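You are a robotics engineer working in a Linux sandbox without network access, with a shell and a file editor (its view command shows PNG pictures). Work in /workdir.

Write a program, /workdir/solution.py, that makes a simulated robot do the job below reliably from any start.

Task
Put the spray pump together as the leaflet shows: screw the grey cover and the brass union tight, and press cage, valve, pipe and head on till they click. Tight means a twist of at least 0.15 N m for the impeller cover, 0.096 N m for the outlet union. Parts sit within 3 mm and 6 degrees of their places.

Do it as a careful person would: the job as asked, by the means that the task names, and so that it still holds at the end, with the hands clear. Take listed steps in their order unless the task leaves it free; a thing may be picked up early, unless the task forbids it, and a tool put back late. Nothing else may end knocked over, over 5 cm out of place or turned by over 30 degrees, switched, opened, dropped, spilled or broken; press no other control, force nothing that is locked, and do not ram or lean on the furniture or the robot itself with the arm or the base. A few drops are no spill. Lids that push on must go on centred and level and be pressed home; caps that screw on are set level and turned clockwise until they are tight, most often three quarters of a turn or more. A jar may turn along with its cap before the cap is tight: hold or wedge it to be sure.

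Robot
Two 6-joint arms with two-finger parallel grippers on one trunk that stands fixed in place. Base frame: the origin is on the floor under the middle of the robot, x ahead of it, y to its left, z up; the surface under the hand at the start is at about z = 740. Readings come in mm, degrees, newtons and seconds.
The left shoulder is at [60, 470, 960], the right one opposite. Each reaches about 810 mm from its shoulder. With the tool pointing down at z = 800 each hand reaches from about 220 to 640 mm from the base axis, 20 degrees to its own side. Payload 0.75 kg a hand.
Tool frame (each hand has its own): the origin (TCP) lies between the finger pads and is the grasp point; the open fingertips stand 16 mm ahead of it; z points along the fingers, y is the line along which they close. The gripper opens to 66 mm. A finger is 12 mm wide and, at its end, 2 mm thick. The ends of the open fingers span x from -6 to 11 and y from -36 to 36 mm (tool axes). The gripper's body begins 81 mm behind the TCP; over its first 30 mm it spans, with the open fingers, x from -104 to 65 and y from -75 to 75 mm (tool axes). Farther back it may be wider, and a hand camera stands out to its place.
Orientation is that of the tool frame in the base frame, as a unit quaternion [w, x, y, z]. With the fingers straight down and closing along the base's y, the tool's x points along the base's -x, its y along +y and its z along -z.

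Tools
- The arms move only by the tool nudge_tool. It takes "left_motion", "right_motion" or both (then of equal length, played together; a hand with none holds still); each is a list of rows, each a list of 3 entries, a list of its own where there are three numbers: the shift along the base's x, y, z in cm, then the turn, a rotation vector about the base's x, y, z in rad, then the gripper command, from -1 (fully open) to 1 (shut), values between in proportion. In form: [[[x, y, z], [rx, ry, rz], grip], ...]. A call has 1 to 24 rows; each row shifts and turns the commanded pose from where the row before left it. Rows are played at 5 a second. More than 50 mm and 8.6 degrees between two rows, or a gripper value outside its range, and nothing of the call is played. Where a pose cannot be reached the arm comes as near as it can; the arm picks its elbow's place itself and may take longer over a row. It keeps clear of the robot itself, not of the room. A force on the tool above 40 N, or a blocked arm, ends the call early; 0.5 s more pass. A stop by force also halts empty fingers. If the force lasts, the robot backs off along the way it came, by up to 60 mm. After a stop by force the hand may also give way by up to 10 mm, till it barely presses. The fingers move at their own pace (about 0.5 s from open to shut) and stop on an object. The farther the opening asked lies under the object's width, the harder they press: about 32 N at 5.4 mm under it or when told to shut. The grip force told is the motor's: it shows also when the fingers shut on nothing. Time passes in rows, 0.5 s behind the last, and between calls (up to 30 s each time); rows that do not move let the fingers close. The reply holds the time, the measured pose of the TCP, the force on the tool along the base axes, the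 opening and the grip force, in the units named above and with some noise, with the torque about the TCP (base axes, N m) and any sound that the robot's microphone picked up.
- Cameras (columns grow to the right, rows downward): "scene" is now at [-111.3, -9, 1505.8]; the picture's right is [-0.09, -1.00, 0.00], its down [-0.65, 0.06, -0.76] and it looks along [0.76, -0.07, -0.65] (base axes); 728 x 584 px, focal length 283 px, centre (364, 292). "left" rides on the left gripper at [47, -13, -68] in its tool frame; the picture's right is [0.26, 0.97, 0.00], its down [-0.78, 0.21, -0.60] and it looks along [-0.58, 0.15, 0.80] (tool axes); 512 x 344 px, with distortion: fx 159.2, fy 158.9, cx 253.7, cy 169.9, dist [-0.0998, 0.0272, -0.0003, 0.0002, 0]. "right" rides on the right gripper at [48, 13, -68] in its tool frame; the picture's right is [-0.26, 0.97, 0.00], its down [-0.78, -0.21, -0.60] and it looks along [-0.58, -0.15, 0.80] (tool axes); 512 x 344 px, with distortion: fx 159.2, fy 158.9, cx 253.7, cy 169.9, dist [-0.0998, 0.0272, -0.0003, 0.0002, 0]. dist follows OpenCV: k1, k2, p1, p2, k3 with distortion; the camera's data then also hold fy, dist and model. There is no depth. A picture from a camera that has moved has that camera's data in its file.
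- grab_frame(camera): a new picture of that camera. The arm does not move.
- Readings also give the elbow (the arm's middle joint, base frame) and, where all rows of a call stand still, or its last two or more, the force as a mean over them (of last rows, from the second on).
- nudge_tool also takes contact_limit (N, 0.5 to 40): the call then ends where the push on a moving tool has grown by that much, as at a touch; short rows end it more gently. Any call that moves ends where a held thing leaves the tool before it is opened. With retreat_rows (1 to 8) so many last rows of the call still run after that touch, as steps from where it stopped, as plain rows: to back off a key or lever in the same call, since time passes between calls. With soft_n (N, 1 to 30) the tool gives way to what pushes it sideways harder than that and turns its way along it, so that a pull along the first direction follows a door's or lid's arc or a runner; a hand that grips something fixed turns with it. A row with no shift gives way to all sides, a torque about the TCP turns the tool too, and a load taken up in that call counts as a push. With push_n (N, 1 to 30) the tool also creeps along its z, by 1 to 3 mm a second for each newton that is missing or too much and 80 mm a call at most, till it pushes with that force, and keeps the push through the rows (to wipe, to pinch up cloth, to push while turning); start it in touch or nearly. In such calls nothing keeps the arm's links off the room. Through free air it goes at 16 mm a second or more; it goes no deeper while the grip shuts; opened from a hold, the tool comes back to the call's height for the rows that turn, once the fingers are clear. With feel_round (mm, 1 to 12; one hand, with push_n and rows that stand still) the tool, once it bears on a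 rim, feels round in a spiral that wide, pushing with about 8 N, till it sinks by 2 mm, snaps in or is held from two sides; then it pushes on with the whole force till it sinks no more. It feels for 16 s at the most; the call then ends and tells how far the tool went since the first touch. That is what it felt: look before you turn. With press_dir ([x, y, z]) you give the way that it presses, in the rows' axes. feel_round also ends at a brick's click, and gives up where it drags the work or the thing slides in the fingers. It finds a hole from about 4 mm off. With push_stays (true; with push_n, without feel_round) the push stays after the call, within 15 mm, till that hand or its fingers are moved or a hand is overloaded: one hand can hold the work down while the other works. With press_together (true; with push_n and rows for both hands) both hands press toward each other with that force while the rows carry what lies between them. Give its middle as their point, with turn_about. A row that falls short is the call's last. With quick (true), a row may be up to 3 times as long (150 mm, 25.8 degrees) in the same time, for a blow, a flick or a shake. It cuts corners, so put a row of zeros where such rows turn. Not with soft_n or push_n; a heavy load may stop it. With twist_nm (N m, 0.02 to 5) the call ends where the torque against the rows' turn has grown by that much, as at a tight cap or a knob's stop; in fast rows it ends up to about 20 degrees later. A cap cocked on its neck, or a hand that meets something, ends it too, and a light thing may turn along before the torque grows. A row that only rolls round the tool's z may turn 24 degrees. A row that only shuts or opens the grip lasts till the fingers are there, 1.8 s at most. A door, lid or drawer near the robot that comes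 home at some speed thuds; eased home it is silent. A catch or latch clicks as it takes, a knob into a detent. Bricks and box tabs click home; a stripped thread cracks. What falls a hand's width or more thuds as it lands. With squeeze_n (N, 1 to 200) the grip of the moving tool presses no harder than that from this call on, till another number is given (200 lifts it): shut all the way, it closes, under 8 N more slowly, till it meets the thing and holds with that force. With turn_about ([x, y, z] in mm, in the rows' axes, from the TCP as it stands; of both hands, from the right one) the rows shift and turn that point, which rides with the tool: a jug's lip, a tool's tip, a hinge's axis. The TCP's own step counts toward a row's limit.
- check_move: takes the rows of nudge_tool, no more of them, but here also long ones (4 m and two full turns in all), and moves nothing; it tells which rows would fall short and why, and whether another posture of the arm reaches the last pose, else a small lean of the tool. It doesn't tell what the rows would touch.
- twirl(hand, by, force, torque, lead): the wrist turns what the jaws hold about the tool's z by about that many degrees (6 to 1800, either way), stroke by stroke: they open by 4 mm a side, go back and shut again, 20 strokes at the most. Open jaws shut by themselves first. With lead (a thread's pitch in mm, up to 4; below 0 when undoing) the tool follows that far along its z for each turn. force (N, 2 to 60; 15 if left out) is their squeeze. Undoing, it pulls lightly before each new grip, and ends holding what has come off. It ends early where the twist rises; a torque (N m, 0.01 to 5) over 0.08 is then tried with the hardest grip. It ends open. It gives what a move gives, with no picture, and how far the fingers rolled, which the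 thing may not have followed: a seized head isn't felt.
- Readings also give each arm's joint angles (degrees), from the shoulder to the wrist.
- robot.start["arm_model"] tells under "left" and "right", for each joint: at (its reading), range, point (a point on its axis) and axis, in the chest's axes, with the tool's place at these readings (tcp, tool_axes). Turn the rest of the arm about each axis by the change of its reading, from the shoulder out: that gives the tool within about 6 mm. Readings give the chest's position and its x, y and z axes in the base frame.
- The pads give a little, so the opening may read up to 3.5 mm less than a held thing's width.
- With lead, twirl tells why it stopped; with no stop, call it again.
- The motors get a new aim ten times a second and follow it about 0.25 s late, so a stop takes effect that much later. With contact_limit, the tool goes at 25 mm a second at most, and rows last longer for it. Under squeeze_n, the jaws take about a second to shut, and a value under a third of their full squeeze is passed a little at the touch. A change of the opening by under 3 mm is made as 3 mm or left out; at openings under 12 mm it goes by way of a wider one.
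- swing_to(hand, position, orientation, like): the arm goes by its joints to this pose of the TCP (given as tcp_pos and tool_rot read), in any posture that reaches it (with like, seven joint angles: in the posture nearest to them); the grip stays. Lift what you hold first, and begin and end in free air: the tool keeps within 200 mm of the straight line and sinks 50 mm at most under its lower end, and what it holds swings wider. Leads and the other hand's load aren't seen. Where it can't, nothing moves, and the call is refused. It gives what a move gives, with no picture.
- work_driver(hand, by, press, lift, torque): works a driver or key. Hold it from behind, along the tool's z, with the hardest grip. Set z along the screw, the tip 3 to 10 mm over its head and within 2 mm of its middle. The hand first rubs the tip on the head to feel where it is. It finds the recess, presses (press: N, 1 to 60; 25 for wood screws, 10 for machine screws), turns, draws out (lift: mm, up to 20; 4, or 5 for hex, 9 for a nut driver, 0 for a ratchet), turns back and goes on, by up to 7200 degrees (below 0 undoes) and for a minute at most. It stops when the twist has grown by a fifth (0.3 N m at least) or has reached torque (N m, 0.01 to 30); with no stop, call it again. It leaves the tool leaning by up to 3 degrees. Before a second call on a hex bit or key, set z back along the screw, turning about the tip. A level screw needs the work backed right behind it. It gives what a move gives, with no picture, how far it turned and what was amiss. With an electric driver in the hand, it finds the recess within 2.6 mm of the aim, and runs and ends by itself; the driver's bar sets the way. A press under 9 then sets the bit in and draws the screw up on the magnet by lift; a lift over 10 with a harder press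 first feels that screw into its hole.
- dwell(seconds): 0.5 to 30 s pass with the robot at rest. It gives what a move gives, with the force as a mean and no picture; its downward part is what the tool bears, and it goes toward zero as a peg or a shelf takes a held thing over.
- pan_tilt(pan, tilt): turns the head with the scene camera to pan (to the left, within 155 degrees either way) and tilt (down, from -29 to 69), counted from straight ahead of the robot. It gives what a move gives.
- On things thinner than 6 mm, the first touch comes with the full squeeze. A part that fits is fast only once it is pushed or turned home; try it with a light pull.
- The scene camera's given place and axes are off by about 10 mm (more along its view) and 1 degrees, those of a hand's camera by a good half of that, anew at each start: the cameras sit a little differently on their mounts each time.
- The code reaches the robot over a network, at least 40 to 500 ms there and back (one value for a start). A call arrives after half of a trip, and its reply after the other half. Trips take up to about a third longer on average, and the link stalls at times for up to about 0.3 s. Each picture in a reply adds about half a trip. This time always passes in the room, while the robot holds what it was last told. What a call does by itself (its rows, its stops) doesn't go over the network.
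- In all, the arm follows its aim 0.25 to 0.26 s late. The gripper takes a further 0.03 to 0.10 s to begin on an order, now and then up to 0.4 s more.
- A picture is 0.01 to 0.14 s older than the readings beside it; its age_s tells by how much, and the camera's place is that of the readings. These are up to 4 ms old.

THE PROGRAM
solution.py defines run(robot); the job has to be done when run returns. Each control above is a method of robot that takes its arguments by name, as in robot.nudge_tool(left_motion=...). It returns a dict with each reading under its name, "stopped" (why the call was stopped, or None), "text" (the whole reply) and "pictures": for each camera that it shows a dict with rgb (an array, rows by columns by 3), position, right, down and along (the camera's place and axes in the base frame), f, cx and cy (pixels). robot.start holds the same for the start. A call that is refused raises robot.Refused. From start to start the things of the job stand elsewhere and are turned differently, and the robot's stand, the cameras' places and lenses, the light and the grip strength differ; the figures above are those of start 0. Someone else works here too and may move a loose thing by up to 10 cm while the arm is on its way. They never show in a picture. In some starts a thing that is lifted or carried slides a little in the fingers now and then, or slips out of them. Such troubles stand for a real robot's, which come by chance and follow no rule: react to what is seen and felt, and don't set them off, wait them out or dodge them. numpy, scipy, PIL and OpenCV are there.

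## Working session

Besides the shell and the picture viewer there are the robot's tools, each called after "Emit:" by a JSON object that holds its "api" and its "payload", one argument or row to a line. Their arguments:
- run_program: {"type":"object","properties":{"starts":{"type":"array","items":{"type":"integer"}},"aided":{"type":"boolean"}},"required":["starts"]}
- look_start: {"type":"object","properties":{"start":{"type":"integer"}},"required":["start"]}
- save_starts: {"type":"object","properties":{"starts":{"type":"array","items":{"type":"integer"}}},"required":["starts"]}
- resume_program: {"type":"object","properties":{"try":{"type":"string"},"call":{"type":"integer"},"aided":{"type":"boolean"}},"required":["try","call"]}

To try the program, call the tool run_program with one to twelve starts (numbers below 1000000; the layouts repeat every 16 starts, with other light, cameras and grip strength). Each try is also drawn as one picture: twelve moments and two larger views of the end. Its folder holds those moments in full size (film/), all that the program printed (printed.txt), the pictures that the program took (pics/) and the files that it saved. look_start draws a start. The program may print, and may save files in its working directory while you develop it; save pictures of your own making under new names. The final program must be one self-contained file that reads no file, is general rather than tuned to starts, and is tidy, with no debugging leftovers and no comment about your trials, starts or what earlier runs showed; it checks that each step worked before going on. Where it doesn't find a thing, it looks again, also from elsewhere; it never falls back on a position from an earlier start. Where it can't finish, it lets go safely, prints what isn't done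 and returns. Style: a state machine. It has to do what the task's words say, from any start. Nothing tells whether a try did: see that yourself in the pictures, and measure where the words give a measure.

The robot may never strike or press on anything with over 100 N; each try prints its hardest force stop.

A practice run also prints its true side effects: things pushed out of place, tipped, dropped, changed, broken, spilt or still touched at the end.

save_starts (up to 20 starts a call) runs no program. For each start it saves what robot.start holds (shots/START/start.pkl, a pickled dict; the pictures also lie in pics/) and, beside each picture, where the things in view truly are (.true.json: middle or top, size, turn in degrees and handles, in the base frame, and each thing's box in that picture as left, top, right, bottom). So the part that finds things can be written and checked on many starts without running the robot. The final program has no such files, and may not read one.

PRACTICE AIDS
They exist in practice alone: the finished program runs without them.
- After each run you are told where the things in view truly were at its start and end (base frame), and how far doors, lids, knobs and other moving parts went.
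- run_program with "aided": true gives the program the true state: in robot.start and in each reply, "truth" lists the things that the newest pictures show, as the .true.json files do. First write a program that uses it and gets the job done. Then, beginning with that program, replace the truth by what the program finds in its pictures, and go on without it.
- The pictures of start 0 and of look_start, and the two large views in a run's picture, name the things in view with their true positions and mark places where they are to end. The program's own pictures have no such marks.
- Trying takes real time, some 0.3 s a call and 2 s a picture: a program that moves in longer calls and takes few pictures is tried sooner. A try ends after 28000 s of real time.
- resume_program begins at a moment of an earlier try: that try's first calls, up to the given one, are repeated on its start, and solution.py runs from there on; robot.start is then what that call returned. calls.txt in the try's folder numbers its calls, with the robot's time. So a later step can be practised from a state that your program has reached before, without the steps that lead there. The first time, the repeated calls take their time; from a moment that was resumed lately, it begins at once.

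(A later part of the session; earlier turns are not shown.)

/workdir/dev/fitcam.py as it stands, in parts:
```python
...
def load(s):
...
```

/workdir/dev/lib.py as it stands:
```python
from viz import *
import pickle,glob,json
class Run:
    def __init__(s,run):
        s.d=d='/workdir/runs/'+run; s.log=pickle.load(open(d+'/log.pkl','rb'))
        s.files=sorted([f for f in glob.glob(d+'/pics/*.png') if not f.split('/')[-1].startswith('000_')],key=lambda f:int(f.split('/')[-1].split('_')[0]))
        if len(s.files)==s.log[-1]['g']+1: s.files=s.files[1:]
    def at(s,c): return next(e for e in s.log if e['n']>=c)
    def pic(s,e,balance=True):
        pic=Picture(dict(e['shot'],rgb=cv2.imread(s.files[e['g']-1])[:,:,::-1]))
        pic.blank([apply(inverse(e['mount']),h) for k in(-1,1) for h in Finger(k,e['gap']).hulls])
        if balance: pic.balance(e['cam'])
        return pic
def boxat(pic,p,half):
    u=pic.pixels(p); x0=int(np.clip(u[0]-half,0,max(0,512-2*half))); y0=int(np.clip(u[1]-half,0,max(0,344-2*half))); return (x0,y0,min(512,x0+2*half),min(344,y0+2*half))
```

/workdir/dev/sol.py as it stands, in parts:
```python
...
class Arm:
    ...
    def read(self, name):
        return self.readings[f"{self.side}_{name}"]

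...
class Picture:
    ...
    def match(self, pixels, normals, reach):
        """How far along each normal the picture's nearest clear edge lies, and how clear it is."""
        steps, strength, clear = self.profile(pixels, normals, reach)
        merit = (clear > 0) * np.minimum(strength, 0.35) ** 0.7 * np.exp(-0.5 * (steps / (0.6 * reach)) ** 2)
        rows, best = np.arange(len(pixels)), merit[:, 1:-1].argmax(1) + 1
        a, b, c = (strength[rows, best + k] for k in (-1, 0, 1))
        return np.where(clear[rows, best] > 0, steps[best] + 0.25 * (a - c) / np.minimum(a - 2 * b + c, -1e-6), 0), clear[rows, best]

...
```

```bash
cd /workdir; ls dev; ls runs/069_start137/pics | grep png | tr '\n' ' '; tail -5 runs/069_start137/calls.txt
```

```text
__pycache__
build.py
cal.pkl
cal2.py
calba.py
calba_101.pkl
calba_111.pkl
calobs.py
calobs_101.pkl
calobs_111.pkl
cams.pkl
cams2.pkl
cams3.pkl
cams4.pkl
cams5_0.001.pkl
cams5_1.pkl
colors.py
crops.py
dims.py
dims2.py
drift.py
drift2.py
dry.py
ed.py
eng.py
ev.py
evalspot.py
evfit.py
exp.py
final_064.py
final_069.py
fing.py
fitcam.py
fview.py
harness.py
ins.py
ins2.py
kin.py
lay.py
lg.sh
lib.py
lib0.py
mode.txt
mont.py
mounts.pkl
offs.npy
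ov.py
part.sh
plot.py
refit.py
res.txt
show.py
sol.py
sol_old.py
spin.py
src_old_1
stress.py
stress2.py
stub.py
t.py
t_vote.py
tab.py
tr.py
uflip.npy
uflip.py
usides.py
variants.txt
viz.py
why.py
x_cage.py
x_cage2.py
x_cal.py
x_res.py
x_wall.py
x_wall2.py
x_wedge.py
000_left.png 000_right.png 000_scene.png 005_left.png 007_left.png 012_right.png 014_right.png 017_right.png 020_right.png 023_right.png 026_right.png 030_left.png 033_left.png 036_left.png 038_left.png 042_right.png 045_right.png 049_right.png 052_right.png 067_right.png 069_right.png 072_right.png 074_right.png 078_right.png 089_right.png 091_right.png 094_right.png 097_left.png 100_left.png 102_left.png 104_left.png 107_left.png 119_left.png 121_left.png 123_left.png 125_left.png 129_left.png 132_left.png 155_left.png 160_left.png 166_left.png 172_left.png 185_left.png 188_left.png 190_left.png 192_left.png 194_left.png 197_left.png 203_left.png 214_left.png 216_left.png 219_left.png 224_left.png 230_left.png 232_left.png 237_left.png 252_left.png 258_left.png 260_left.png 264_left.png 266_left.png 268_left.png 270_left.png 282_left.png 284_left.png 286_left.png 288_left.png 291_left.png 293_left.png 305_left.png 311_left.png 313_left.png 317_left.png 319_left.png 324_left.png 329_left.png 351_left.png 356_left.png 365_left.png 376_left.png 393_left.png 395_left.png 399_left.png 402_left.png 405_left.png 407_left.png 410_left.png 414_left.png 416_left.png 419_left.png 422_left.png 424_left.png 427_left.png 430_left.png 432_left.png 434_left.png 436_left.png 438_left.png 440_left.png 442_left.png 445_left.png 448_left.png 451_right.png 453_right.png 455_right.png 458_right.png 461_left.png 463_left.png 466_left.png 469_left.png 472_left.png 476_left.png 478_left.png 480_left.png 482_left.png 484_left.png 486_left.png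 489_left.png 492_right.png 495_right.png 498_left.png 500_left.png 503_right.png 505_right.png 507_right.png 509_right.png 512_left.png 515_left.png 518_right.png 520_right.png 523_left.png 525_left.png 527_left.png 529_left.png 531_left.png 533_left.png 536_left.png 539_right.png 541_right.png 544_left.png 546_left.png 549_left.png 552_left.png 555_right.png 559_right.png 562_right.png 564_right.png 567_left.png 570_left.png 573_left.png 575_left.png 577_left.png 580_right.png 583_right.png 585_right.png 587_right.png 533 999.5 s grab_frame
534 1002.9 s nudge_tool
535 1003.0 s grab_frame
536 1004.2 s nudge_tool
537 1007.8 s nudge_tool
```

```bash
cd /workdir && cat dev/mont.py; R=runs/069_start137/pics; python3 dev/mont.py $R/033_left.png $R/104_left.png $R/188_left.png $R/284_left.png $R/395_left.png $R/399_left.png $R/402_left.png $R/405_left.png $R/407_left.png $R/410_left.png $R/414_left.png $R/416_left.png; sed -n 330,400p runs/069_start137/calls.txt | tr '\n' ';'
```

```text
import sys, cv2, numpy as np
def mont(ims,cols,out,scale=1.0,gamma=1.0):
    ims=[cv2.resize(i,None,fx=scale,fy=scale,interpolation=cv2.INTER_CUBIC) if scale!=1 else i for i in ims]
    h=max(i.shape[0] for i in ims); w=max(i.shape[1] for i in ims); rows=-(-len(ims)//cols)
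    M=np.zeros((rows*h,cols*w,3),np.uint8)
    for k,i in enumerate(ims): M[(k//cols)*h:(k//cols)*h+i.shape[0],(k%cols)*w:(k%cols)*w+i.shape[1]]=i
    if gamma!=1: M=(255*(M/255.)**gamma).astype(np.uint8)
    cv2.imwrite(out,M)
if __name__=='__main__':
    cols,scale,gamma=int(sys.argv[1]),float(sys.argv[2]),float(sys.argv[3])
    ims=[]
    for f in sys.argv[4:]:
        i=cv2.imread(f); cv2.putText(i,f.split('/')[-1][:-4],(3,12),0,0.4,(0,255,255),1); ims.append(i)
    mont(ims,cols,'/workdir/pics/m.png',scale,gamma)
330 528.5 s nudge_tool;331 533.3 s nudge_tool;332 538.1 s nudge_tool;333 539.4 s nudge_tool;334 540.6 s nudge_tool;335 544.2 s nudge_tool;336 544.4 s grab_frame;337 546.6 s nudge_tool;338 548.1 s nudge_tool;339 549.5 s nudge_tool;340 555.1 s nudge_tool;341 558.0 s nudge_tool;342 558.8 s swing_to;343 560.2 s nudge_tool;344 561.2 s nudge_tool;345 562.3 s nudge_tool;346 563.3 s nudge_tool;347 564.3 s nudge_tool;348 565.6 s nudge_tool;349 566.8 s nudge_tool;350 569.0 s nudge_tool;351 570.7 s nudge_tool;352 570.8 s grab_frame;353 574.5 s nudge_tool;354 574.6 s grab_frame;355 580.6 s nudge_tool;356 581.5 s nudge_tool;357 581.6 s grab_frame;358 587.6 s nudge_tool;359 588.5 s nudge_tool;360 588.6 s grab_frame;361 591.5 s nudge_tool;362 594.8 s nudge_tool;363 594.9 s grab_frame;364 598.5 s nudge_tool;365 598.6 s grab_frame;366 604.8 s nudge_tool;367 605.6 s nudge_tool;368 605.7 s grab_frame;369 608.9 s nudge_tool;370 613.4 s nudge_tool;371 613.5 s grab_frame;372 617.1 s nudge_tool;373 617.2 s grab_frame;374 623.2 s nudge_tool;375 624.0 s nudge_tool;376 624.1 s grab_frame;377 627.0 s nudge_tool;378 631.5 s nudge_tool;379 631.6 s grab_frame;380 635.2 s nudge_tool;381 635.4 s grab_frame;382 641.3 s nudge_tool;383 642.1 s nudge_tool;384 642.2 s grab_frame;385 646.5 s nudge_tool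;386 646.6 s grab_frame;387 650.2 s nudge_tool;388 650.4 s grab_frame;389 653.5 s nudge_tool;390 653.6 s grab_frame;391 656.5 s nudge_tool;392 656.6 s grab_frame;393 665.4 s nudge_tool;394 665.5 s grab_frame;395 672.2 s nudge_tool;396 672.4 s grab_frame;397 677.9 s nudge_tool;398 678.0 s grab_frame;399 682.2 s nudge_tool;400 682.4 s grab_frame;Traceback (most recent call last):
  File "/workdir/dev/mont.py", line 10, in <module>
    cols,scale,gamma=int(sys.argv[1]),float(sys.argv[2]),float(sys.argv[3])
                     ~~~^^^^^^^^^^^^^
ValueError: invalid literal for int() with base 10: 'runs/069_start137/pics/033_left.png'
```

```bash
cd /workdir && R=runs/069_start137/pics; python3 dev/mont.py 4 0.75 0.9 $R/033_left.png $R/097_left.png $R/104_left.png $R/107_left.png $R/185_left.png $R/188_left.png $R/190_left.png $R/282_left.png $R/284_left.png $R/395_left.png $R/399_left.png $R/402_left.png $R/405_left.png $R/407_left.png $R/410_left.png $R/414_left.png
```

```text
(no output)
```

View /workdir/pics/m.png

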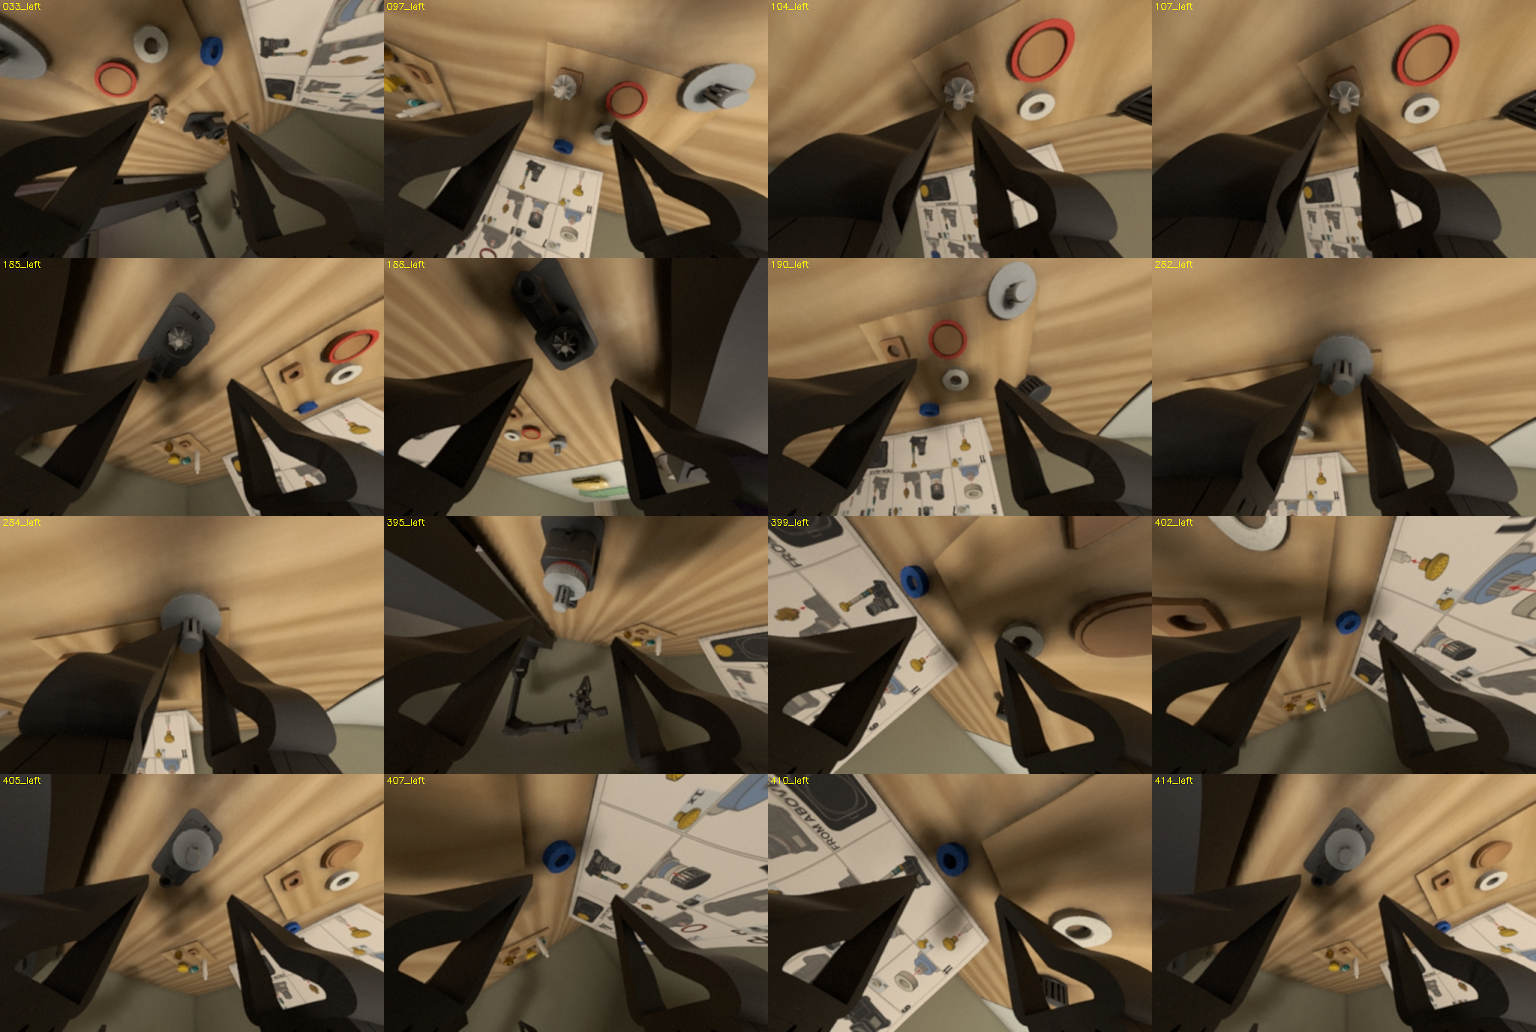

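```bash
cd /workdir && cat dev/harness.py dev/stub.py dev/x_res.py; cat dev/res.txt; cat src/e_world.py
```

```text
"logging wrapper round sol.Job; writes log.txt / log.pkl / trace.pkl / checkpoints in the try's folder"
import sys,pickle,os,re,time,traceback; sys.path.insert(0,'/workdir/dev')
from viz import *
import sol
class Count:
    def __init__(s,robot): s.r=robot; s.n=0; s.g=0; s.start=robot.start; s.Refused=robot.Refused; s.tr={}; s.last=None; s.eat(robot.start); s.note=None
    def eat(s,r):
        for t in r.get('truth',[]) or []:
            if t['name'] in NAMES: s.tr[NAMES[t['name']]]=dict(t,n=s.n)
    def __getattr__(s,k):
        def f(**kw):
            s.n+=1; s.g+=k=='grab_frame'; r=getattr(s.r,k)(**kw); s.eat(r); s.last=r
            x=[l for l in r['text'].split('\n') if not re.match(r'(left|right)[_ ]|time|chest|head pan|truth|stops so far|\s*$',l)]
            if k!='grab_frame' and (x or r['stopped']) and s.note: s.note('    !',k,r['stopped'] or '',' | '.join(x)[:150])
            return r
        return f
def relink(J,rb):
    J.robot=J.world.robot=rb
    for a in J.world.arms: a.robot=rb
def run(robot,resume=None,first=None):
    rb=Count(robot); log=[]; trace=[]; out=open('log.txt','w'); t0=time.process_time()
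    if resume:
        J,rb.n,tr=pickle.load(open(resume,'rb')); rb.tr={**tr,**rb.tr}; relink(J,rb)
    else: J=Job(rb)
    W=J.world; H=J.hands
    def note(*a): print('[%d]'%rb.n,*a,file=out,flush=True)
    rb.note=note
    def rel(p):
        t=rb.tr.get(p.name); b=rb.tr.get('body'); s=''
        if p.local is None: return 'unknown'
        c=p.point(TH[p.name]/2)
        if p.name!='body' and W.body.local is not None and norm((c-W.body.point(0,SEATS[p.name].x))[:2])<30:
            x=SEATS[p.name].x; s='est%s/%.0f'%(c-W.body.point(TH[p.name]/2,x),p.tilt)
            if t and b: s+=' true%s/%d'%(np.array(t['centre'])-np.r_[b['centre'][:2],740+TH[p.name]/2]-rot_z(b['yaw'])[:,0]*x,t['tilt'])
        else:
            s='est%s/%.0f/%.0f'%(c.round(),p.tilt,heading_of(p.pose[:3,0] if p.name=='body' else p.axis))
            if t: s+=' true%s/%d/%d'%(np.array(t['centre']),t['tilt'],t['yaw'] if p.name=='body' else wrap(t['yaw']-90))
        return s+('(old)' if t and rb.n-t['n']>3 else '')
    def wrapm(cls,name,after=None,before=None):
        f0=getattr(cls,name)
        def f(s,*a,**k):
            if before: before(s,*a,**k)
            r=f0(s,*a,**k)
            if after: after(r,s,*a,**k)
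            return r
        f.__name__=name; setattr(cls,name,f)
    def snapped(p,s,arm,blank=True):
        log.append(dict(n=rb.n,g=rb.g,truth=rb.last.get('truth'),side=arm.side,gap=arm.gap,mount=arm.mount.copy(),q=arm.q,cam=arm.camera,fits={},parts={q.name:q.pose for q in W.known()},shot={k:v for k,v in rb.last['pictures'][arm.side].items() if k!='rgb'}))
    wrapm(World,'snap',snapped)
    def rated(r,s,pic,part,fit):
        old=log[-1]['fits'].get(part.name)
        if old is None or r>old[4]: log[-1]['fits'][part.name]=(fit.pose,fit.agreement,fit.size,fit.surprise,r)
    wrapm(World,'rating',rated)
    see0=World.see
    def see(s,arm,pic,p,*a,**k):
        T=p.local.copy(); r=see0(s,arm,pic,p,*a,**k); d=norm(apply(T,UP*p.height/2)-apply(p.local,UP*p.height/2)); t=angle_between(T[:3,2],p.local[:3,2])
        if a and a[0] and (d>3 or t>5): note('  jump',p.name,'%.1f/%.0f'%(d,t),rel(p),fits(p))
        return r
    World.see=see
    def fits(*ps): return ' '.join('%s %.2f/%.0f/%.1f'%(p.name[:4],*log[-1]['fits'][p.name][1:4]) for p in ps if p.name in log[-1]['fits'])
    wrapm(World,'weigh',lambda r,s,a,p,c: note('  ends',r[:2].round(2),'%.2f'%r.max(),rel(p)))
    wrapm(World,'rethink',lambda r,s,p,T: note('  RETHINK',rel(p)))
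    wrapm(World,'see_fingers',lambda r,s,a: r or note('  fingers NOT seen',a.side))
    wrapm(World,'adopt',lambda r,s,arm,pic,p,*a,**k: note('  adopt',p.name,rel(p)))
    wrapm(World,'refind',lambda r,s,arm,pic,p,*a,**k: r or note('  unseen',p.name,fits(p)))
    wrapm(Planner,'choose',lambda h,s,p,f: note('  hold',h.arm.side,'slant',h.slant,'cost %.0f'%h.cost,'direct' if h.direct else 'stage',h.grip.height))
    def inhand(p): return 'pad%s axis%s'%(apply(inverse(p.local),PAD),(p.local[:3,2]*57).round())
    wrapm(Hands,'take',lambda r,s,p,h: note('  took gap',h.arm.gap,'F',h.arm.push,inhand(p),fits(p)))
    wrapm(Hands,'check_hold',lambda r,s,a,g,*o: note('  held gap',a.gap,'F',a.push,rel(W.held(a)),inhand(W.held(a)),fits(W.held(a),*o)))
    wrapm(Hands,'approach',lambda r,s,a,T,**k: r and note('  touch F',np.array(a.read('wrist_force')),'short by',a.pose[:3,3]-T[:3,3]))
    wrapm(Hands,'tighten',lambda r,s,a,p,w: note('  tighten',r,'q5 %.0f'%a.q[5]))
    wrapm(Arm,'press',lambda r,a,f,at,**k: f and note('    press',f,np.array(a.read('wrist_force')),a.pose[:3,3]))
    play0=Arm.play
    def play(a,aims,**k):
        e=dict(side=a.side,who=sys._getframe(1).f_code.co_name+'<'+sys._getframe(2).f_code.co_name,c0=a.command.copy(),q0=a.q_read.copy(),droop=a.droop.copy(),t0=a.readings['time'],cmds=[q-a.offset+a.droop for q in aims[-1:]],p0=a.pose)
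        r=play0(a,aims,**k); e.update(n=rb.n,q1=a.q_read.copy(),t1=a.readings['time'],p1=a.pose,F=np.array(a.read('wrist_force')),M=np.array(a.read('moment')),gap=a.gap,stop=r,goal=sys._getframe(1).f_locals.get('T')); trace.append(e); return r
    Arm.play=play
    def state(name):
        f0=getattr(Job,name)
        def f(s):
            if name=='next_step':
                relink(J,None); W.arms[0].readings.pop('pictures',None); pickle.dump((J,rb.n,rb.tr),open('ck_%d.pkl'%rb.n,'wb')); relink(J,rb)
                pickle.dump(log,open('log.pkl','wb')); pickle.dump(trace,open('trace.pkl','wb'))
            else: note(name.upper(),J.part.name,rel(J.part) if name in('assess','recover') else 't=%.0f cpu=%.0f'%(W.arms[0].readings['time'],time.process_time()-t0))
            try: return f0(s)
            except (Trouble,rb.Refused) as e: note('TROUBLE',name,e); raise
            except Exception: note('TROUBLE BUG',traceback.format_exc()); raise
        f.__name__=name; setattr(Job,name,f)
    for n in 'prepare survey next_step locate assess accept fetch set_down insert screw unscrew push recover check_base finish'.split(): state(n)
    if resume: Job.prepare=first or (lambda s:s.next_step)
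    try: J.run()
    except Exception: note(traceback.format_exc()); raise
    finally: pickle.dump(log,open('log.pkl','wb')); pickle.dump(trace,open('trace.pkl','wb'))
import sys; sys.path.insert(0,'/workdir/dev')
import harness
def run(robot): harness.run(robot)
"resume from a checkpoint named in /workdir/dev/res.txt: 'RUN CKCALL LASTPART [force]' lines, chosen by start number"
import harness,os,glob,re
from viz import *
def run(robot,first=None):
    s=os.getcwd().split('start')[-1]
    r,c,last,*more=next(l.split() for l in open('/workdir/dev/res.txt') if l.split()[0].endswith('start'+s))
    def begin(J):
        for p in J.steps: p.solids=SHAPES[p.name]; p.tint,p.shade,p.rests,p.least_share=LOOKS[p.name]
        J.steps=J.steps[:1+[p.name for p in J.steps].index(last.replace('_',' '))]
        for a in J.world.arms:
            a.update({k:v for k,v in robot.start.items() if k!='pictures'}); a.relax()
        J.hands.last_seen=[]; J.hands.busy=set(J.world.arms)
        if 'force' in more:
            choose=Planner.choose; state=[]
            def once(s,p,f):
                if not state: state.append(1); p.dead_ends.append(p.middle); raise Trouble('forced dead end')
                return choose(s,p,f)
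            Planner.choose=once
        if 'bench' in more:
            bench=Planner.bench; Planner.bench=lambda s: bench(s) if J.world.parts['union'].done else BENCHES[int(more[1])]
        return first(J) if first else J.next_step
    harness.run(robot,resume='/workdir/runs/%s/ck_%s.pkl'%(r,c),first=begin)
056_start78 549 valve bench 3


# ------------------------------------------------------------------ what is where

def adjoint(T):
    """Takes a twist from the frame T to the frame that T is given in."""
    R = T[:3, :3]
    return np.block([[R, np.cross(T[:3, 3], R.T).T], [np.zeros((3, 3)), R]])


def doubt(shift, turn, axes=np.eye(3), about=(0, 0, 0)):
    """The covariance of a twist, from spreads in mm and degrees along and about axes through a point."""
    to_own = adjoint(pose(axes, about))
    return to_own @ np.diag(np.r_[np.broadcast_to(shift, 3), np.radians(np.broadcast_to(turn, 3))] ** 2) @ to_own.T


class Part:
    """A part of the pump. Its place is kept relative to its holder: an arm, the pump's body or the room (None)."""

    def __init__(self, name, slot):
        self.name, self.slot, self.solids = name, slot, SHAPES[name]
        self.height = max(solid.high for solid in self.solids)
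        self.rims = np.concatenate([solid.rims.reshape(-1, 3) for solid in self.solids])
        self.tint, self.shade, self.rests, self.least_share = LOOKS[name]
        self.holder, self.local = None, None
        self.found, self.guesses, self.dead_ends = False, [], []
        self.fastened = self.done = False

    @property
    def rides(self):
        """Whether the part has become one with the body."""
        return self.done and self.holder is not None

    @property
    def pose(self):
        return self.local if self.holder is None else self.holder.pose @ self.local

    @property
    def axis(self):
        return self.pose[:3, 2]

    def point(self, height, x=0.0):
        return apply(self.pose, [x, 0, height])

    @property
    def middle(self):
        return self.point(self.height / 2)

    @property
    def tilt(self):
        return angle_between(self.axis, UP)

    def distance(self, points, T):
        """How far points lie from the part when it is at pose T."""
        own = apply(inverse(T), points)
        return min(solid.distance(own).min() for solid in self.solids)

    def doubt(self, shift, turn, T):
        """The spread of the part at pose T along the room's axes and about its middle. The body stays level."""
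        if self.name == "body":
            turn = np.minimum(turn, [0.5, 0.5, 180])
        return doubt(shift, turn, T[:3, :3].T, UP * self.height / 2)


class World:
    """A Kalman filter over the arms' joint errors, the cameras' mounts and the places of the parts."""

    STEADY_ERROR = np.array([2.2, 2.0, 2.0, 3.8, 3.0, 3.0])
    PASSING_ERROR = np.array([0.07, 0.07, 0.09, 0.15, 0.15, 0.15])

    def __init__(self, robot):
        self.robot, readings = robot, dict(robot.start)
        self.arms = [Arm(robot, side, readings) for side in ("left", "right")]
        slots = (slice(k, k + 6) for k in itertools.count(0, 6))
        self.slots = {arm: (next(slots), next(slots), next(slots)) for arm in self.arms}
        self.parts = {name: Part(name, next(slots)) for name in SHAPES}
        self.body, self.size = self.parts["body"], next(slots).start
        self.cov = np.zeros((self.size, self.size))
        self.passing = {arm: np.zeros(6) for arm in self.arms}
        self.last_look = {arm: arm.q for arm in self.arms}
        for arm, (steady, passing, mount) in self.slots.items():
            self.cov[steady, steady] = np.diag(self.STEADY_ERROR ** 2)
            self.cov[passing, passing] = np.diag(self.PASSING_ERROR ** 2)
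            self.cov[mount, mount] = doubt([4, 4, 10], 0.45)
            # The joints' errors tilt the tool by degrees, but at the fingertips they cancel to within a few mm.
            J = np.zeros((3, self.size))
            J[:, steady] = arm.jacobian(WORKING_POSTURE)[:3] * math.radians(1000)
            self.correct(J, np.eye(3) / 4 ** 2, np.zeros(3))

    def known(self):
        """The parts that have a place, be it only the one where they were last."""
        return [part for part in self.parts.values() if part.local is not None]

    def missing(self):
        return [part for part in self.parts.values() if not part.found]

    def held(self, arm):
        return next((part for part in self.known() if part.holder is arm), None)

    # the filter

    def sensitivity(self, thing):
        """How the twist of a tool or a part, in its own frame, follows the filter's state."""
        J = np.zeros((6, self.size))
        if isinstance(thing, Arm):
            steady, passing, _ = self.slots[thing]
            per_degree = thing.jacobian(thing.q) * np.repeat([1000, 1], 3)[:, None] * math.radians(1)
            J[:, steady] = J[:, passing] = adjoint(pose(thing.pose[:3, :3].T)) @ per_degree
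        elif thing is not None:
            J = adjoint(inverse(thing.local)) @ self.sensitivity(thing.holder)
            J[:, thing.slot] += np.eye(6)
        return J

    def as_seen(self, arm, thing):
        """A tool's or a part's pose in the camera's frame, and how its twist there follows the filter's state."""
        camera = adjoint(inverse(arm.mount)) @ self.sensitivity(arm)
        camera[:, self.slots[arm][2]] += np.eye(6)
        M = inverse(arm.camera) @ thing.pose
        return M, self.sensitivity(thing) - adjoint(inverse(M)) @ camera

    def correct(self, J, information, pull):
        gain = self.cov @ J.T @ np.linalg.inv(np.eye(len(J)) + information @ J @ self.cov @ J.T)
        change = gain @ pull
        self.cov -= gain @ information @ J @ self.cov
        self.cov = (self.cov + self.cov.T) / 2
        for arm, (steady, passing, mount) in self.slots.items():
            arm.offset = arm.offset + change[steady] + change[passing]
            self.passing[arm] += change[passing]
            arm.mount = arm.mount @ from_twist(change[mount])
        for part in self.known():
            part.local = part.local @ from_twist(change[part.slot])

    def assume(self, part, point, direction, value, spread):
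        """Takes in that a point of a part (or, for None, its axis) has about this value along a direction of its holder."""
        own = direction @ part.local[:3, :3]
        J = np.zeros((1, self.size))
        J[0, part.slot] = np.r_[0, 0, 0, np.cross(UP, own)] if point is None else np.r_[own, np.cross(point, own)]
        now = direction @ (part.local[:3, 2] if point is None else apply(part.local, point))
        self.correct(J, np.eye(1) / spread ** 2, np.array([value - now]) / spread ** 2)

    def put(self, part, T, spread, holder=None):
        """Starts a part's estimate afresh."""
        part.holder, part.local = holder, T if holder is None else inverse(holder.pose) @ T
        part.found, part.guesses = True, []
        self.cov[part.slot] = self.cov[:, part.slot] = 0
        self.cov[part.slot, part.slot] = spread

    def loosen(self, part, shift, turn):
        """Allows that a part has moved by about so much along and about the room's axes."""
        self.cov[part.slot, part.slot] += part.doubt(shift, turn, part.pose)

    def hand_over(self, part, holder):
        local = part.pose if holder is None else inverse(holder.pose) @ part.pose
        F = np.eye(self.size)
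        F[part.slot] = self.sensitivity(part) - adjoint(inverse(local)) @ self.sensitivity(holder)
        self.cov = F @ self.cov @ F.T
        part.holder, part.local = holder, local

    def forget(self, part):
        if part.holder is not None:
            self.hand_over(part, None)
        part.found, part.guesses = False, []

    def rest(self, part):
        """Takes in that a loose part rests on the table or a board, and that it stands or lies level if it nearly does."""
        is_body = part is self.body
        if part.tilt < 8:
            for direction in np.eye(3)[:2]:
                self.assume(part, None, direction, 0, math.radians(0.2 if is_body else 2))
        elif abs(part.tilt - 90) < 8 and 90 in part.rests:
            self.assume(part, None, UP, 0, math.radians(4))
        lowest = np.zeros(3) if part.tilt < 8 else part.rims[(part.rims @ part.local[2, :3]).argmin()]
        floor, spread = (TABLE, 0.3) if is_body else (BOSS, 10) if part.name == "seal" else (TABLE + 5, 5)
        if is_body or apply(part.local, lowest)[2] < DECK - 15:
            self.assume(part, lowest, UP, floor, spread)

    # pictures

    def snap(self, arm, blank=True):
        """Takes a picture. The passing part of the joints' errors fades with the way that the arm has come."""
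        reply = self.robot.grab_frame(camera=arm.side)
        shot = reply["pictures"][arm.side]
        picture = Picture(shot)
        axes = Rotation.from_matrix(np.c_[shot["right"], shot["down"], shot["along"]]).as_matrix()
        arm.note(pose(axes, shot["position"]) @ inverse(arm.told_mount))
        arm.listen(reply)
        passing, kept = self.slots[arm][1], 0.9 * math.exp(-norm(arm.q - self.last_look[arm]) / 25)
        self.cov[passing] *= kept
        self.cov[:, passing] *= kept
        self.cov[passing, passing] += np.diag(self.PASSING_ERROR ** 2) * (1 - kept ** 2)
        arm.offset = arm.offset - (1 - kept) * self.passing[arm]
        self.passing[arm] *= kept
        self.last_look[arm] = arm.q
        if blank:
            picture.blank([apply(inverse(arm.mount), hull) for side in (-1, 1) for hull in Finger(side, arm.gap).hulls])
            picture.balance(arm.camera)
        return picture

    def see_fingers(self, arm):
        """Finds how the camera sits on its mount from where the fingers show."""
        picture = self.snap(arm, blank=False)
        M, J = self.as_seen(arm, arm)
        fit = picture.fit([Finger(side, arm.gap) for side in (-1, 1)], M, J @ self.cov @ J.T)
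        if fit.agreement > 0.7:
            self.correct(J, 0.3 * fit.information, 0.3 * fit.pull)
        return fit.agreement > 0.7

    def screens(self, arm, part):
        """The parts that may hide the given one, posed in the camera's frame."""
        to_camera = inverse(arm.camera)
        return [(other.solids, to_camera @ other.pose) for other in self.known() if other.found and other is not part]

    def rating(self, picture, part, fit):
        """How well a fit shows the part: above 0.65 if its edges agree, or half agree and its colour is there."""
        if fit.size < 12 or fit.agreement < 0.33:
            return 0.0
        share = picture.likeness(picture.stain(part.tint), part.solids, fit.pose)[0]
        return fit.agreement + max(0.1, 0.5 * share) if part.done or share >= part.least_share else 0.0

    def see(self, arm, picture, part, doubted=False):
        """Improves the estimates with a part's outline, if the picture shows it where it is believed to be.

        A doubted part is taken to have shifted if it fits clearly better a little way off.
        """
        M, J = self.as_seen(arm, part)
        spread, screens = J @ self.cov @ J.T, self.screens(arm, part)
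        fit = picture.fit(part.solids, M, spread, screens)
        if doubted and fit.agreement < 0.8:
            slip = part.doubt([3, 3, 0.3] if part is self.body and part.holder is None else 2.5, 6, part.pose)
            wider = picture.fit(part.solids, M, spread + slip, screens)
            if wider.agreement > max(0.62, fit.agreement + 0.16) and wider.size > max(20, 0.8 * fit.size):
                self.cov[part.slot, part.slot] += slip
                fit = wider
        good = fit.surprise < 5 and self.rating(picture, part, fit) > 0.65
        if good:
            self.correct(J, fit.information, fit.pull)
        return good

    def adopt(self, arm, picture, part, T, holder=None):
        """Starts a part's estimate from a pose at which a picture shows it."""
        self.put(part, T, part.doubt(20 if holder is None else 3, 6, T), holder)
        M, J = self.as_seen(arm, part)
        fit = picture.fit(part.solids, M, part.doubt(2, 3, T), self.screens(arm, part), np.zeros(6))
        self.correct(J, fit.information, fit.pull)
        if holder is None:
            self.rest(part)

    def refind(self, arm, picture, part, poses, shift, turn):
        """Tries poses for a part that is not quite where it was believed, and keeps the best if it fits."""
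        to_camera, screens = inverse(arm.camera), self.screens(arm, part)
        fits = [picture.fit(part.solids, to_camera @ T, part.doubt(shift, turn, T), screens) for T in poses]
        best = max(fits, key=lambda fit: self.rating(picture, part, fit) - 0.02 * fit.surprise)
        good = self.rating(picture, part, best) > 0.8
        if good:
            self.adopt(arm, picture, part, arm.camera @ best.pose, part.holder)
        return good

    def weigh(self, arm, part, poses):
        """Takes a picture and rates how well it shows a part about each of these poses."""
        picture, to_camera, screens = self.snap(arm), inverse(arm.camera), self.screens(arm, part)
        fits = [picture.fit(part.solids, to_camera @ T, part.doubt(3.5, 7, T), screens) for T in poses]
        self.see(arm, picture, part, doubted=True)
        return np.array([self.rating(picture, part, fit) for fit in fits])

    def rethink(self, part, T):
        self.put(part, T, part.doubt(6, 8, T), part.holder)

    def is_possible(self, part, T):
        """Whether a part may be at a pose: within an arm's reach, which the leaflet's pictures are not, and not ruled out."""
        middle = apply(T, UP * part.height / 2)
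        return (min(norm((middle - arm.shoulder)[:2]) for arm in self.arms) < REACH
                and sum(norm(middle - place) < 25 for place in part.dead_ends) < 3)

    def hunt(self, arm, picture, seen):
        """Looks for the missing parts. A guess counts once a second picture bears it out."""
        borne_out, seen = [], list(seen)
        for part in self.missing():
            for first in part.guesses:
                second = judge(picture, arm.camera, part, first.pose, 5, 4, self.body)
                if min(first.merit, second.merit) > 0.8 and first.merit + second.merit > 2.1:
                    borne_out.append((first.merit + second.merit, part, inverse(arm.camera) @ second.pose))
        for _, part, M in sorted(borne_out, key=lambda entry: -entry[0]):
            T = arm.camera @ M
            core = apply(T, part.rims).mean(0, keepdims=True)
            rivals = [other for other in seen if other is not self.body or part.tint == other.tint]
            if not part.found and all(norm(other.middle - core) > 14 and other.distance(core, other.pose) > 2 for other in rivals):
                self.adopt(arm, picture, part, T)
                seen.append(part)
        for part in self.missing():
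            fresh = spot(picture, arm.camera, part, self.body, seen)
            part.guesses = [guess for guess in fresh if guess.merit > 0.8 and self.is_possible(part, guess.pose)][:8] + part.guesses[:4]
```

```bash
cd /workdir && cat dev/drift2.py; cat dev/ed.py; ls runs | awk -F_ '{print $1}' | uniq -c | tail -22 | tr '\n' ';'; du -sh runs; df -h /workdir | tail -1; python3 - <<'E'
import json,glob
f=sorted(glob.glob('shots/0/pics/*scene.true.json'))[0]
print(open(f).read()[:700])
E
```

```text
from lib import *
import re,os
for d in sorted(glob.glob('/workdir/runs/05[36]_*')+glob.glob('/workdir/runs/065_*')):
    if not os.path.exists(d+'/log.pkl'): continue
    L=open(d+'/log.txt').read().split('\n'); log=pickle.load(open(d+'/log.pkl','rb')); o=[]
    for i,l in enumerate(L):
        m=re.match(r'\[(\d+)\] SCREW (\w+)',l)
        if not m: continue
        a=int(m[1]); b=next((int(re.match(r'\[(\d+)',k)[1]) for k in L[i+1:] if re.match(r'\[\d+\] (ASSESS|RECOVER)',k)),a); x=NECK if m[2]=='cover' else OUTLET
        T=[t for e in log if a<=e['n']<=b for t in e['truth'] or [] if t['name']=='pump body']
        if not T: continue
        P=[np.array(t['centre'][:2])+rot_z(t['yaw'])[:2,0]*x for t in T]
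        o.append('%s %s yaw%+d'%(m[2],(P[-1]-P[0]).round().astype(int),wrap(T[-1]['yaw']-T[0]['yaw'])))
    print(d[-12:],*o,sep=' | ')
def sub(f,a,b,n=1):
    s=open(f).read(); assert s.count(a)>=1,(f,a); open(f,'w').write(s.replace(a,b) if n==0 else s.replace(a,b,n))
S='/workdir/src/'; P=S+'f_plan.py'; G=S+'g_skills.py'; W=S+'e_world.py'; X=S+'e_x_find.py'; J=S+'h_job.py'; A=S+'a_base.py'; B=S+'b_arm.py'; C=S+'c_shapes.py'; D=S+'d_sight.py'
     12 047;      1 048;      1 049;     12 050;      1 051;      1 052;     12 053;     12 054;      1 055;     12 056;      1 057;      1 058;      1 059;      1 060;      1 061;      1 062;      1 063;     12 064;      4 065;     10 066;     12 068;     12 069;5.1G	runs
/dev/vda        252G  6.6G   75G   9% /
{"time_s": 0.0, "things": [{"name": "pump body", "centre": [536.0, -64.0, 771.0], "size": [128.0, 72.0, 63.0], "yaw": 121.0, "tilt": 0, "foot_top_z": [740.0, 803.0], "box": [350, 320, 390, 355]}, {"name": "impeller", "centre": [560.0, 102.0, 774.0], "size": [30.0, 29.0, 50.0], "yaw": 70.0, "tilt": 0, "foot_top_z": [749.0, 799.0], "box": [316, 326, 325, 338]}, {"name": "seal ring", "centre": [527.0, 204.0, 763.0], "size": [51.0, 50.0, 4.0], "yaw": -88.0, "tilt": 0, "foot_top_z": [761.0, 764.0], "box": [282, 337, 298, 349]}, {"name": "coarse filter ring", "centre": [634.0, 140.0, 756.0], "size": [42.0, 40.0, 14.0], "yaw": -131.0, "tilt": 0, "foot_top_z": [749.0, 763.0], "box": [306, 315, 318, 
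```

```bash
cd /workdir/dev && cat > col.py <<'E'
from lib import *
import re,os,sys
for d in sorted(sum([glob.glob('/workdir/runs/%s_*'%r) for r in sys.argv[1:]],[])):
    if not os.path.exists(d+'/log.pkl'): continue
    L=open(d+'/log.txt').read().split('\n'); log=pickle.load(open(d+'/log.pkl','rb'))
    acc={m[2]:int(m[1]) for l in L if (m:=re.match(r'\[(\d+)\] ACCEPT (\w+)',l))}
    if 'head' not in acc: continue
    def last(name,n):
        T=[t for e in log if e['n']<=n for t in e['truth'] or [] if t['name']==name]; return T[-1]
    o=[]
    for k,names in (('union',['outlet union']),('valve',['check valve']),('pipe',['check valve','riser pipe']),('head',['check valve','riser pipe','spray head'])):
        if k in acc: o.append(k[0]+':'+'/'.join(str(last(nm,acc[k])['tilt']) for nm in names))
    n=acc['head']; h,u=last('spray head',n),last('outlet union',n)
    print(d[-12:],*o,np.array(h['centre'])-u['centre'],'cage',last('filter cage',n)['tilt'],last('filter cage',n)['centre'][2])
E
python3 col.py 050 053 056 065 068
```

```text
/050_start34 u:0 v:3 p:1/1 h:2/2/1 [  1.   3. 105.] cage 0 824.0
/050_start36 u:0 v:2 p:0/0 h:0/0/1 [  0.   1. 105.] cage 0 824.0
/050_start37 u:0 v:4 p:0/0 h:0/0/1 [  0.   1. 105.] cage 0 824.0
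/050_start38 u:0 v:2 p:0/0 h:0/0/2 [  0.   0. 105.] cage 0 824.0
/050_start41 u:0 v:0 p:0/0 h:0/0/1 [  0.  -1. 105.] cage 0 824.0
/050_start43 u:0 v:0 p:0/0 h:1/1/1 [ -1.   0. 105.] cage 0 824.0
/050_start44 u:0 v:5 p:1/1 h:0/0/1 [  0.   0. 105.] cage 0 824.0
/050_start46 u:0 v:1 p:1/1 h:0/0/1 [  0.   0. 105.] cage 0 824.0
/053_start33 u:0 v:3 p:0/0 h:3/3/2 [ -1.  -3. 106.] cage 0 824.0
/053_start39 u:0 v:2 p:1/1 h:0/0/1 [  0.   0. 105.] cage 0 824.0
/053_start40 u:0 v:2 p:1/1 h:0/0/1 [  0.   0. 105.] cage 0 824.0
/053_start48 u:0 v:2 p:0/0 h:0/0/0 [  0.   0. 105.] cage 0 824.0
/053_start49 u:0 v:1 p:1/1 h:0/0/1 [  0.   0. 105.] cage 0 824.0
/053_start51 u:0 v:1 p:0/0 h:1/1/2 [  0.  -1. 105.] cage 0 824.0
/053_start54 u:0 v:1 p:0/0 h:0/0/0 [  0.   0. 105.] cage 0 824.0
/053_start58 u:0 v:0 p:1/1 h:1/1/2 [  0.  -1. 105.] cage 0 824.0
/053_start61 u:0 v:4 p:0/0 h:0/0/1 [  0.   0. 105.] cage 0 824.0
/053_start62 u:0 v:1 p:0/0 h:0/0/2 [  0.   1. 105.] cage 0 824.0
/056_start45 u:0 v:2 p:0/0 h:1/1/0 [  1.   1. 105.] cage 0 824.0
/056_start63 u:0 v:1 p:0/0 h:0/0/1 [  0.   0. 105.] cage 0 824.0
/056_start64 u:0 v:4 p:0/0 h:0/0/0 [  0.   0. 105.] cage 0 824.0
/056_start65 u:0 v:1 p:1/1 h:0/0/1 [  0.   0. 105.] cage 0 824.0
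/056_start67 u:0 v:1 p:0/0 h:0/0/1 [  1.   0. 105.] cage 0 824.0
/056_start70 u:0 v:0 p:1/1 h:0/0/2 [  0.   0. 105.] cage 0 824.0
/056_start77 u:0 v:2 p:0/0 h:1/1/1 [  1.   1. 105.] cage 0 824.0
/056_start79 u:0 v:2 p:2/2 h:0/0/0 [  0.   0. 105.] cage 0 824.0
/056_start82 u:0 v:1 p:1/1 h:2/2/2 [ -1.  -2. 105.] cage 0 824.0
/056_start84 u:0 v:2 p:2/2 h:1/1/1 [  0.   2. 105.] cage 0 824.0
065_start100 u:0 v:4 p:0/0 h:0/0/1 [  0.   0. 105.] cage 0 824.0
065_start101 u:0 v:1 p:4/4 h:0/0/3 [  0.   0. 105.] cage 0 824.0
065_start109 u:0 v:4 p:0/0 h:1/1/1 [ -1.  -2. 105.] cage 0 824.0
068_start101 u:0 v:4 p:0/0 h:0/0/0 [  0.   0. 105.] cage 0 824.0
068_start109 u:0 v:3 p:0/0 h:2/2/2 [ -2.  -2. 105.] cage 0 824.0
068_start111 u:0 v:1 p:1/1 h:0/0/1 [  0.  -1. 105.] cage 0 824.0
068_start113 u:0 v:2 p:1/1 h:0/0/2 [  0.   0. 105.] cage 0 824.0
068_start118 u:0 v:2 p:0/0 h:1/1/1 [  1.  -1. 105.] cage 0 824.0
068_start119 u:0 v:1 p:1/1 h:0/0/2 [  0.   0. 105.] cage 0 824.0
068_start120 u:0 v:0 p:1/1 h:0/0/0 [  0.   0. 105.] cage 0 824.0
068_start121 u:0 v:2 p:1/1 h:2/2/4 [ -3.  -1. 105.] cage 0 824.0
068_start122 u:0 v:6 p:0/0 h:1/1/1 [  1.   2. 105.] cage 0 824.0
068_start123 u:0 v:2 p:1/1 h:0/0/0 [  0.   0. 105.] cage 0 824.0
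068_start124 u:0 v:2 p:1/1 h:1/1/1 [  1.   1. 105.] cage 0 824.0
068_start126 u:0 v:2 p:1/1 h:0/0/1 [  0.  -1. 105.] cage 0 824.0
```

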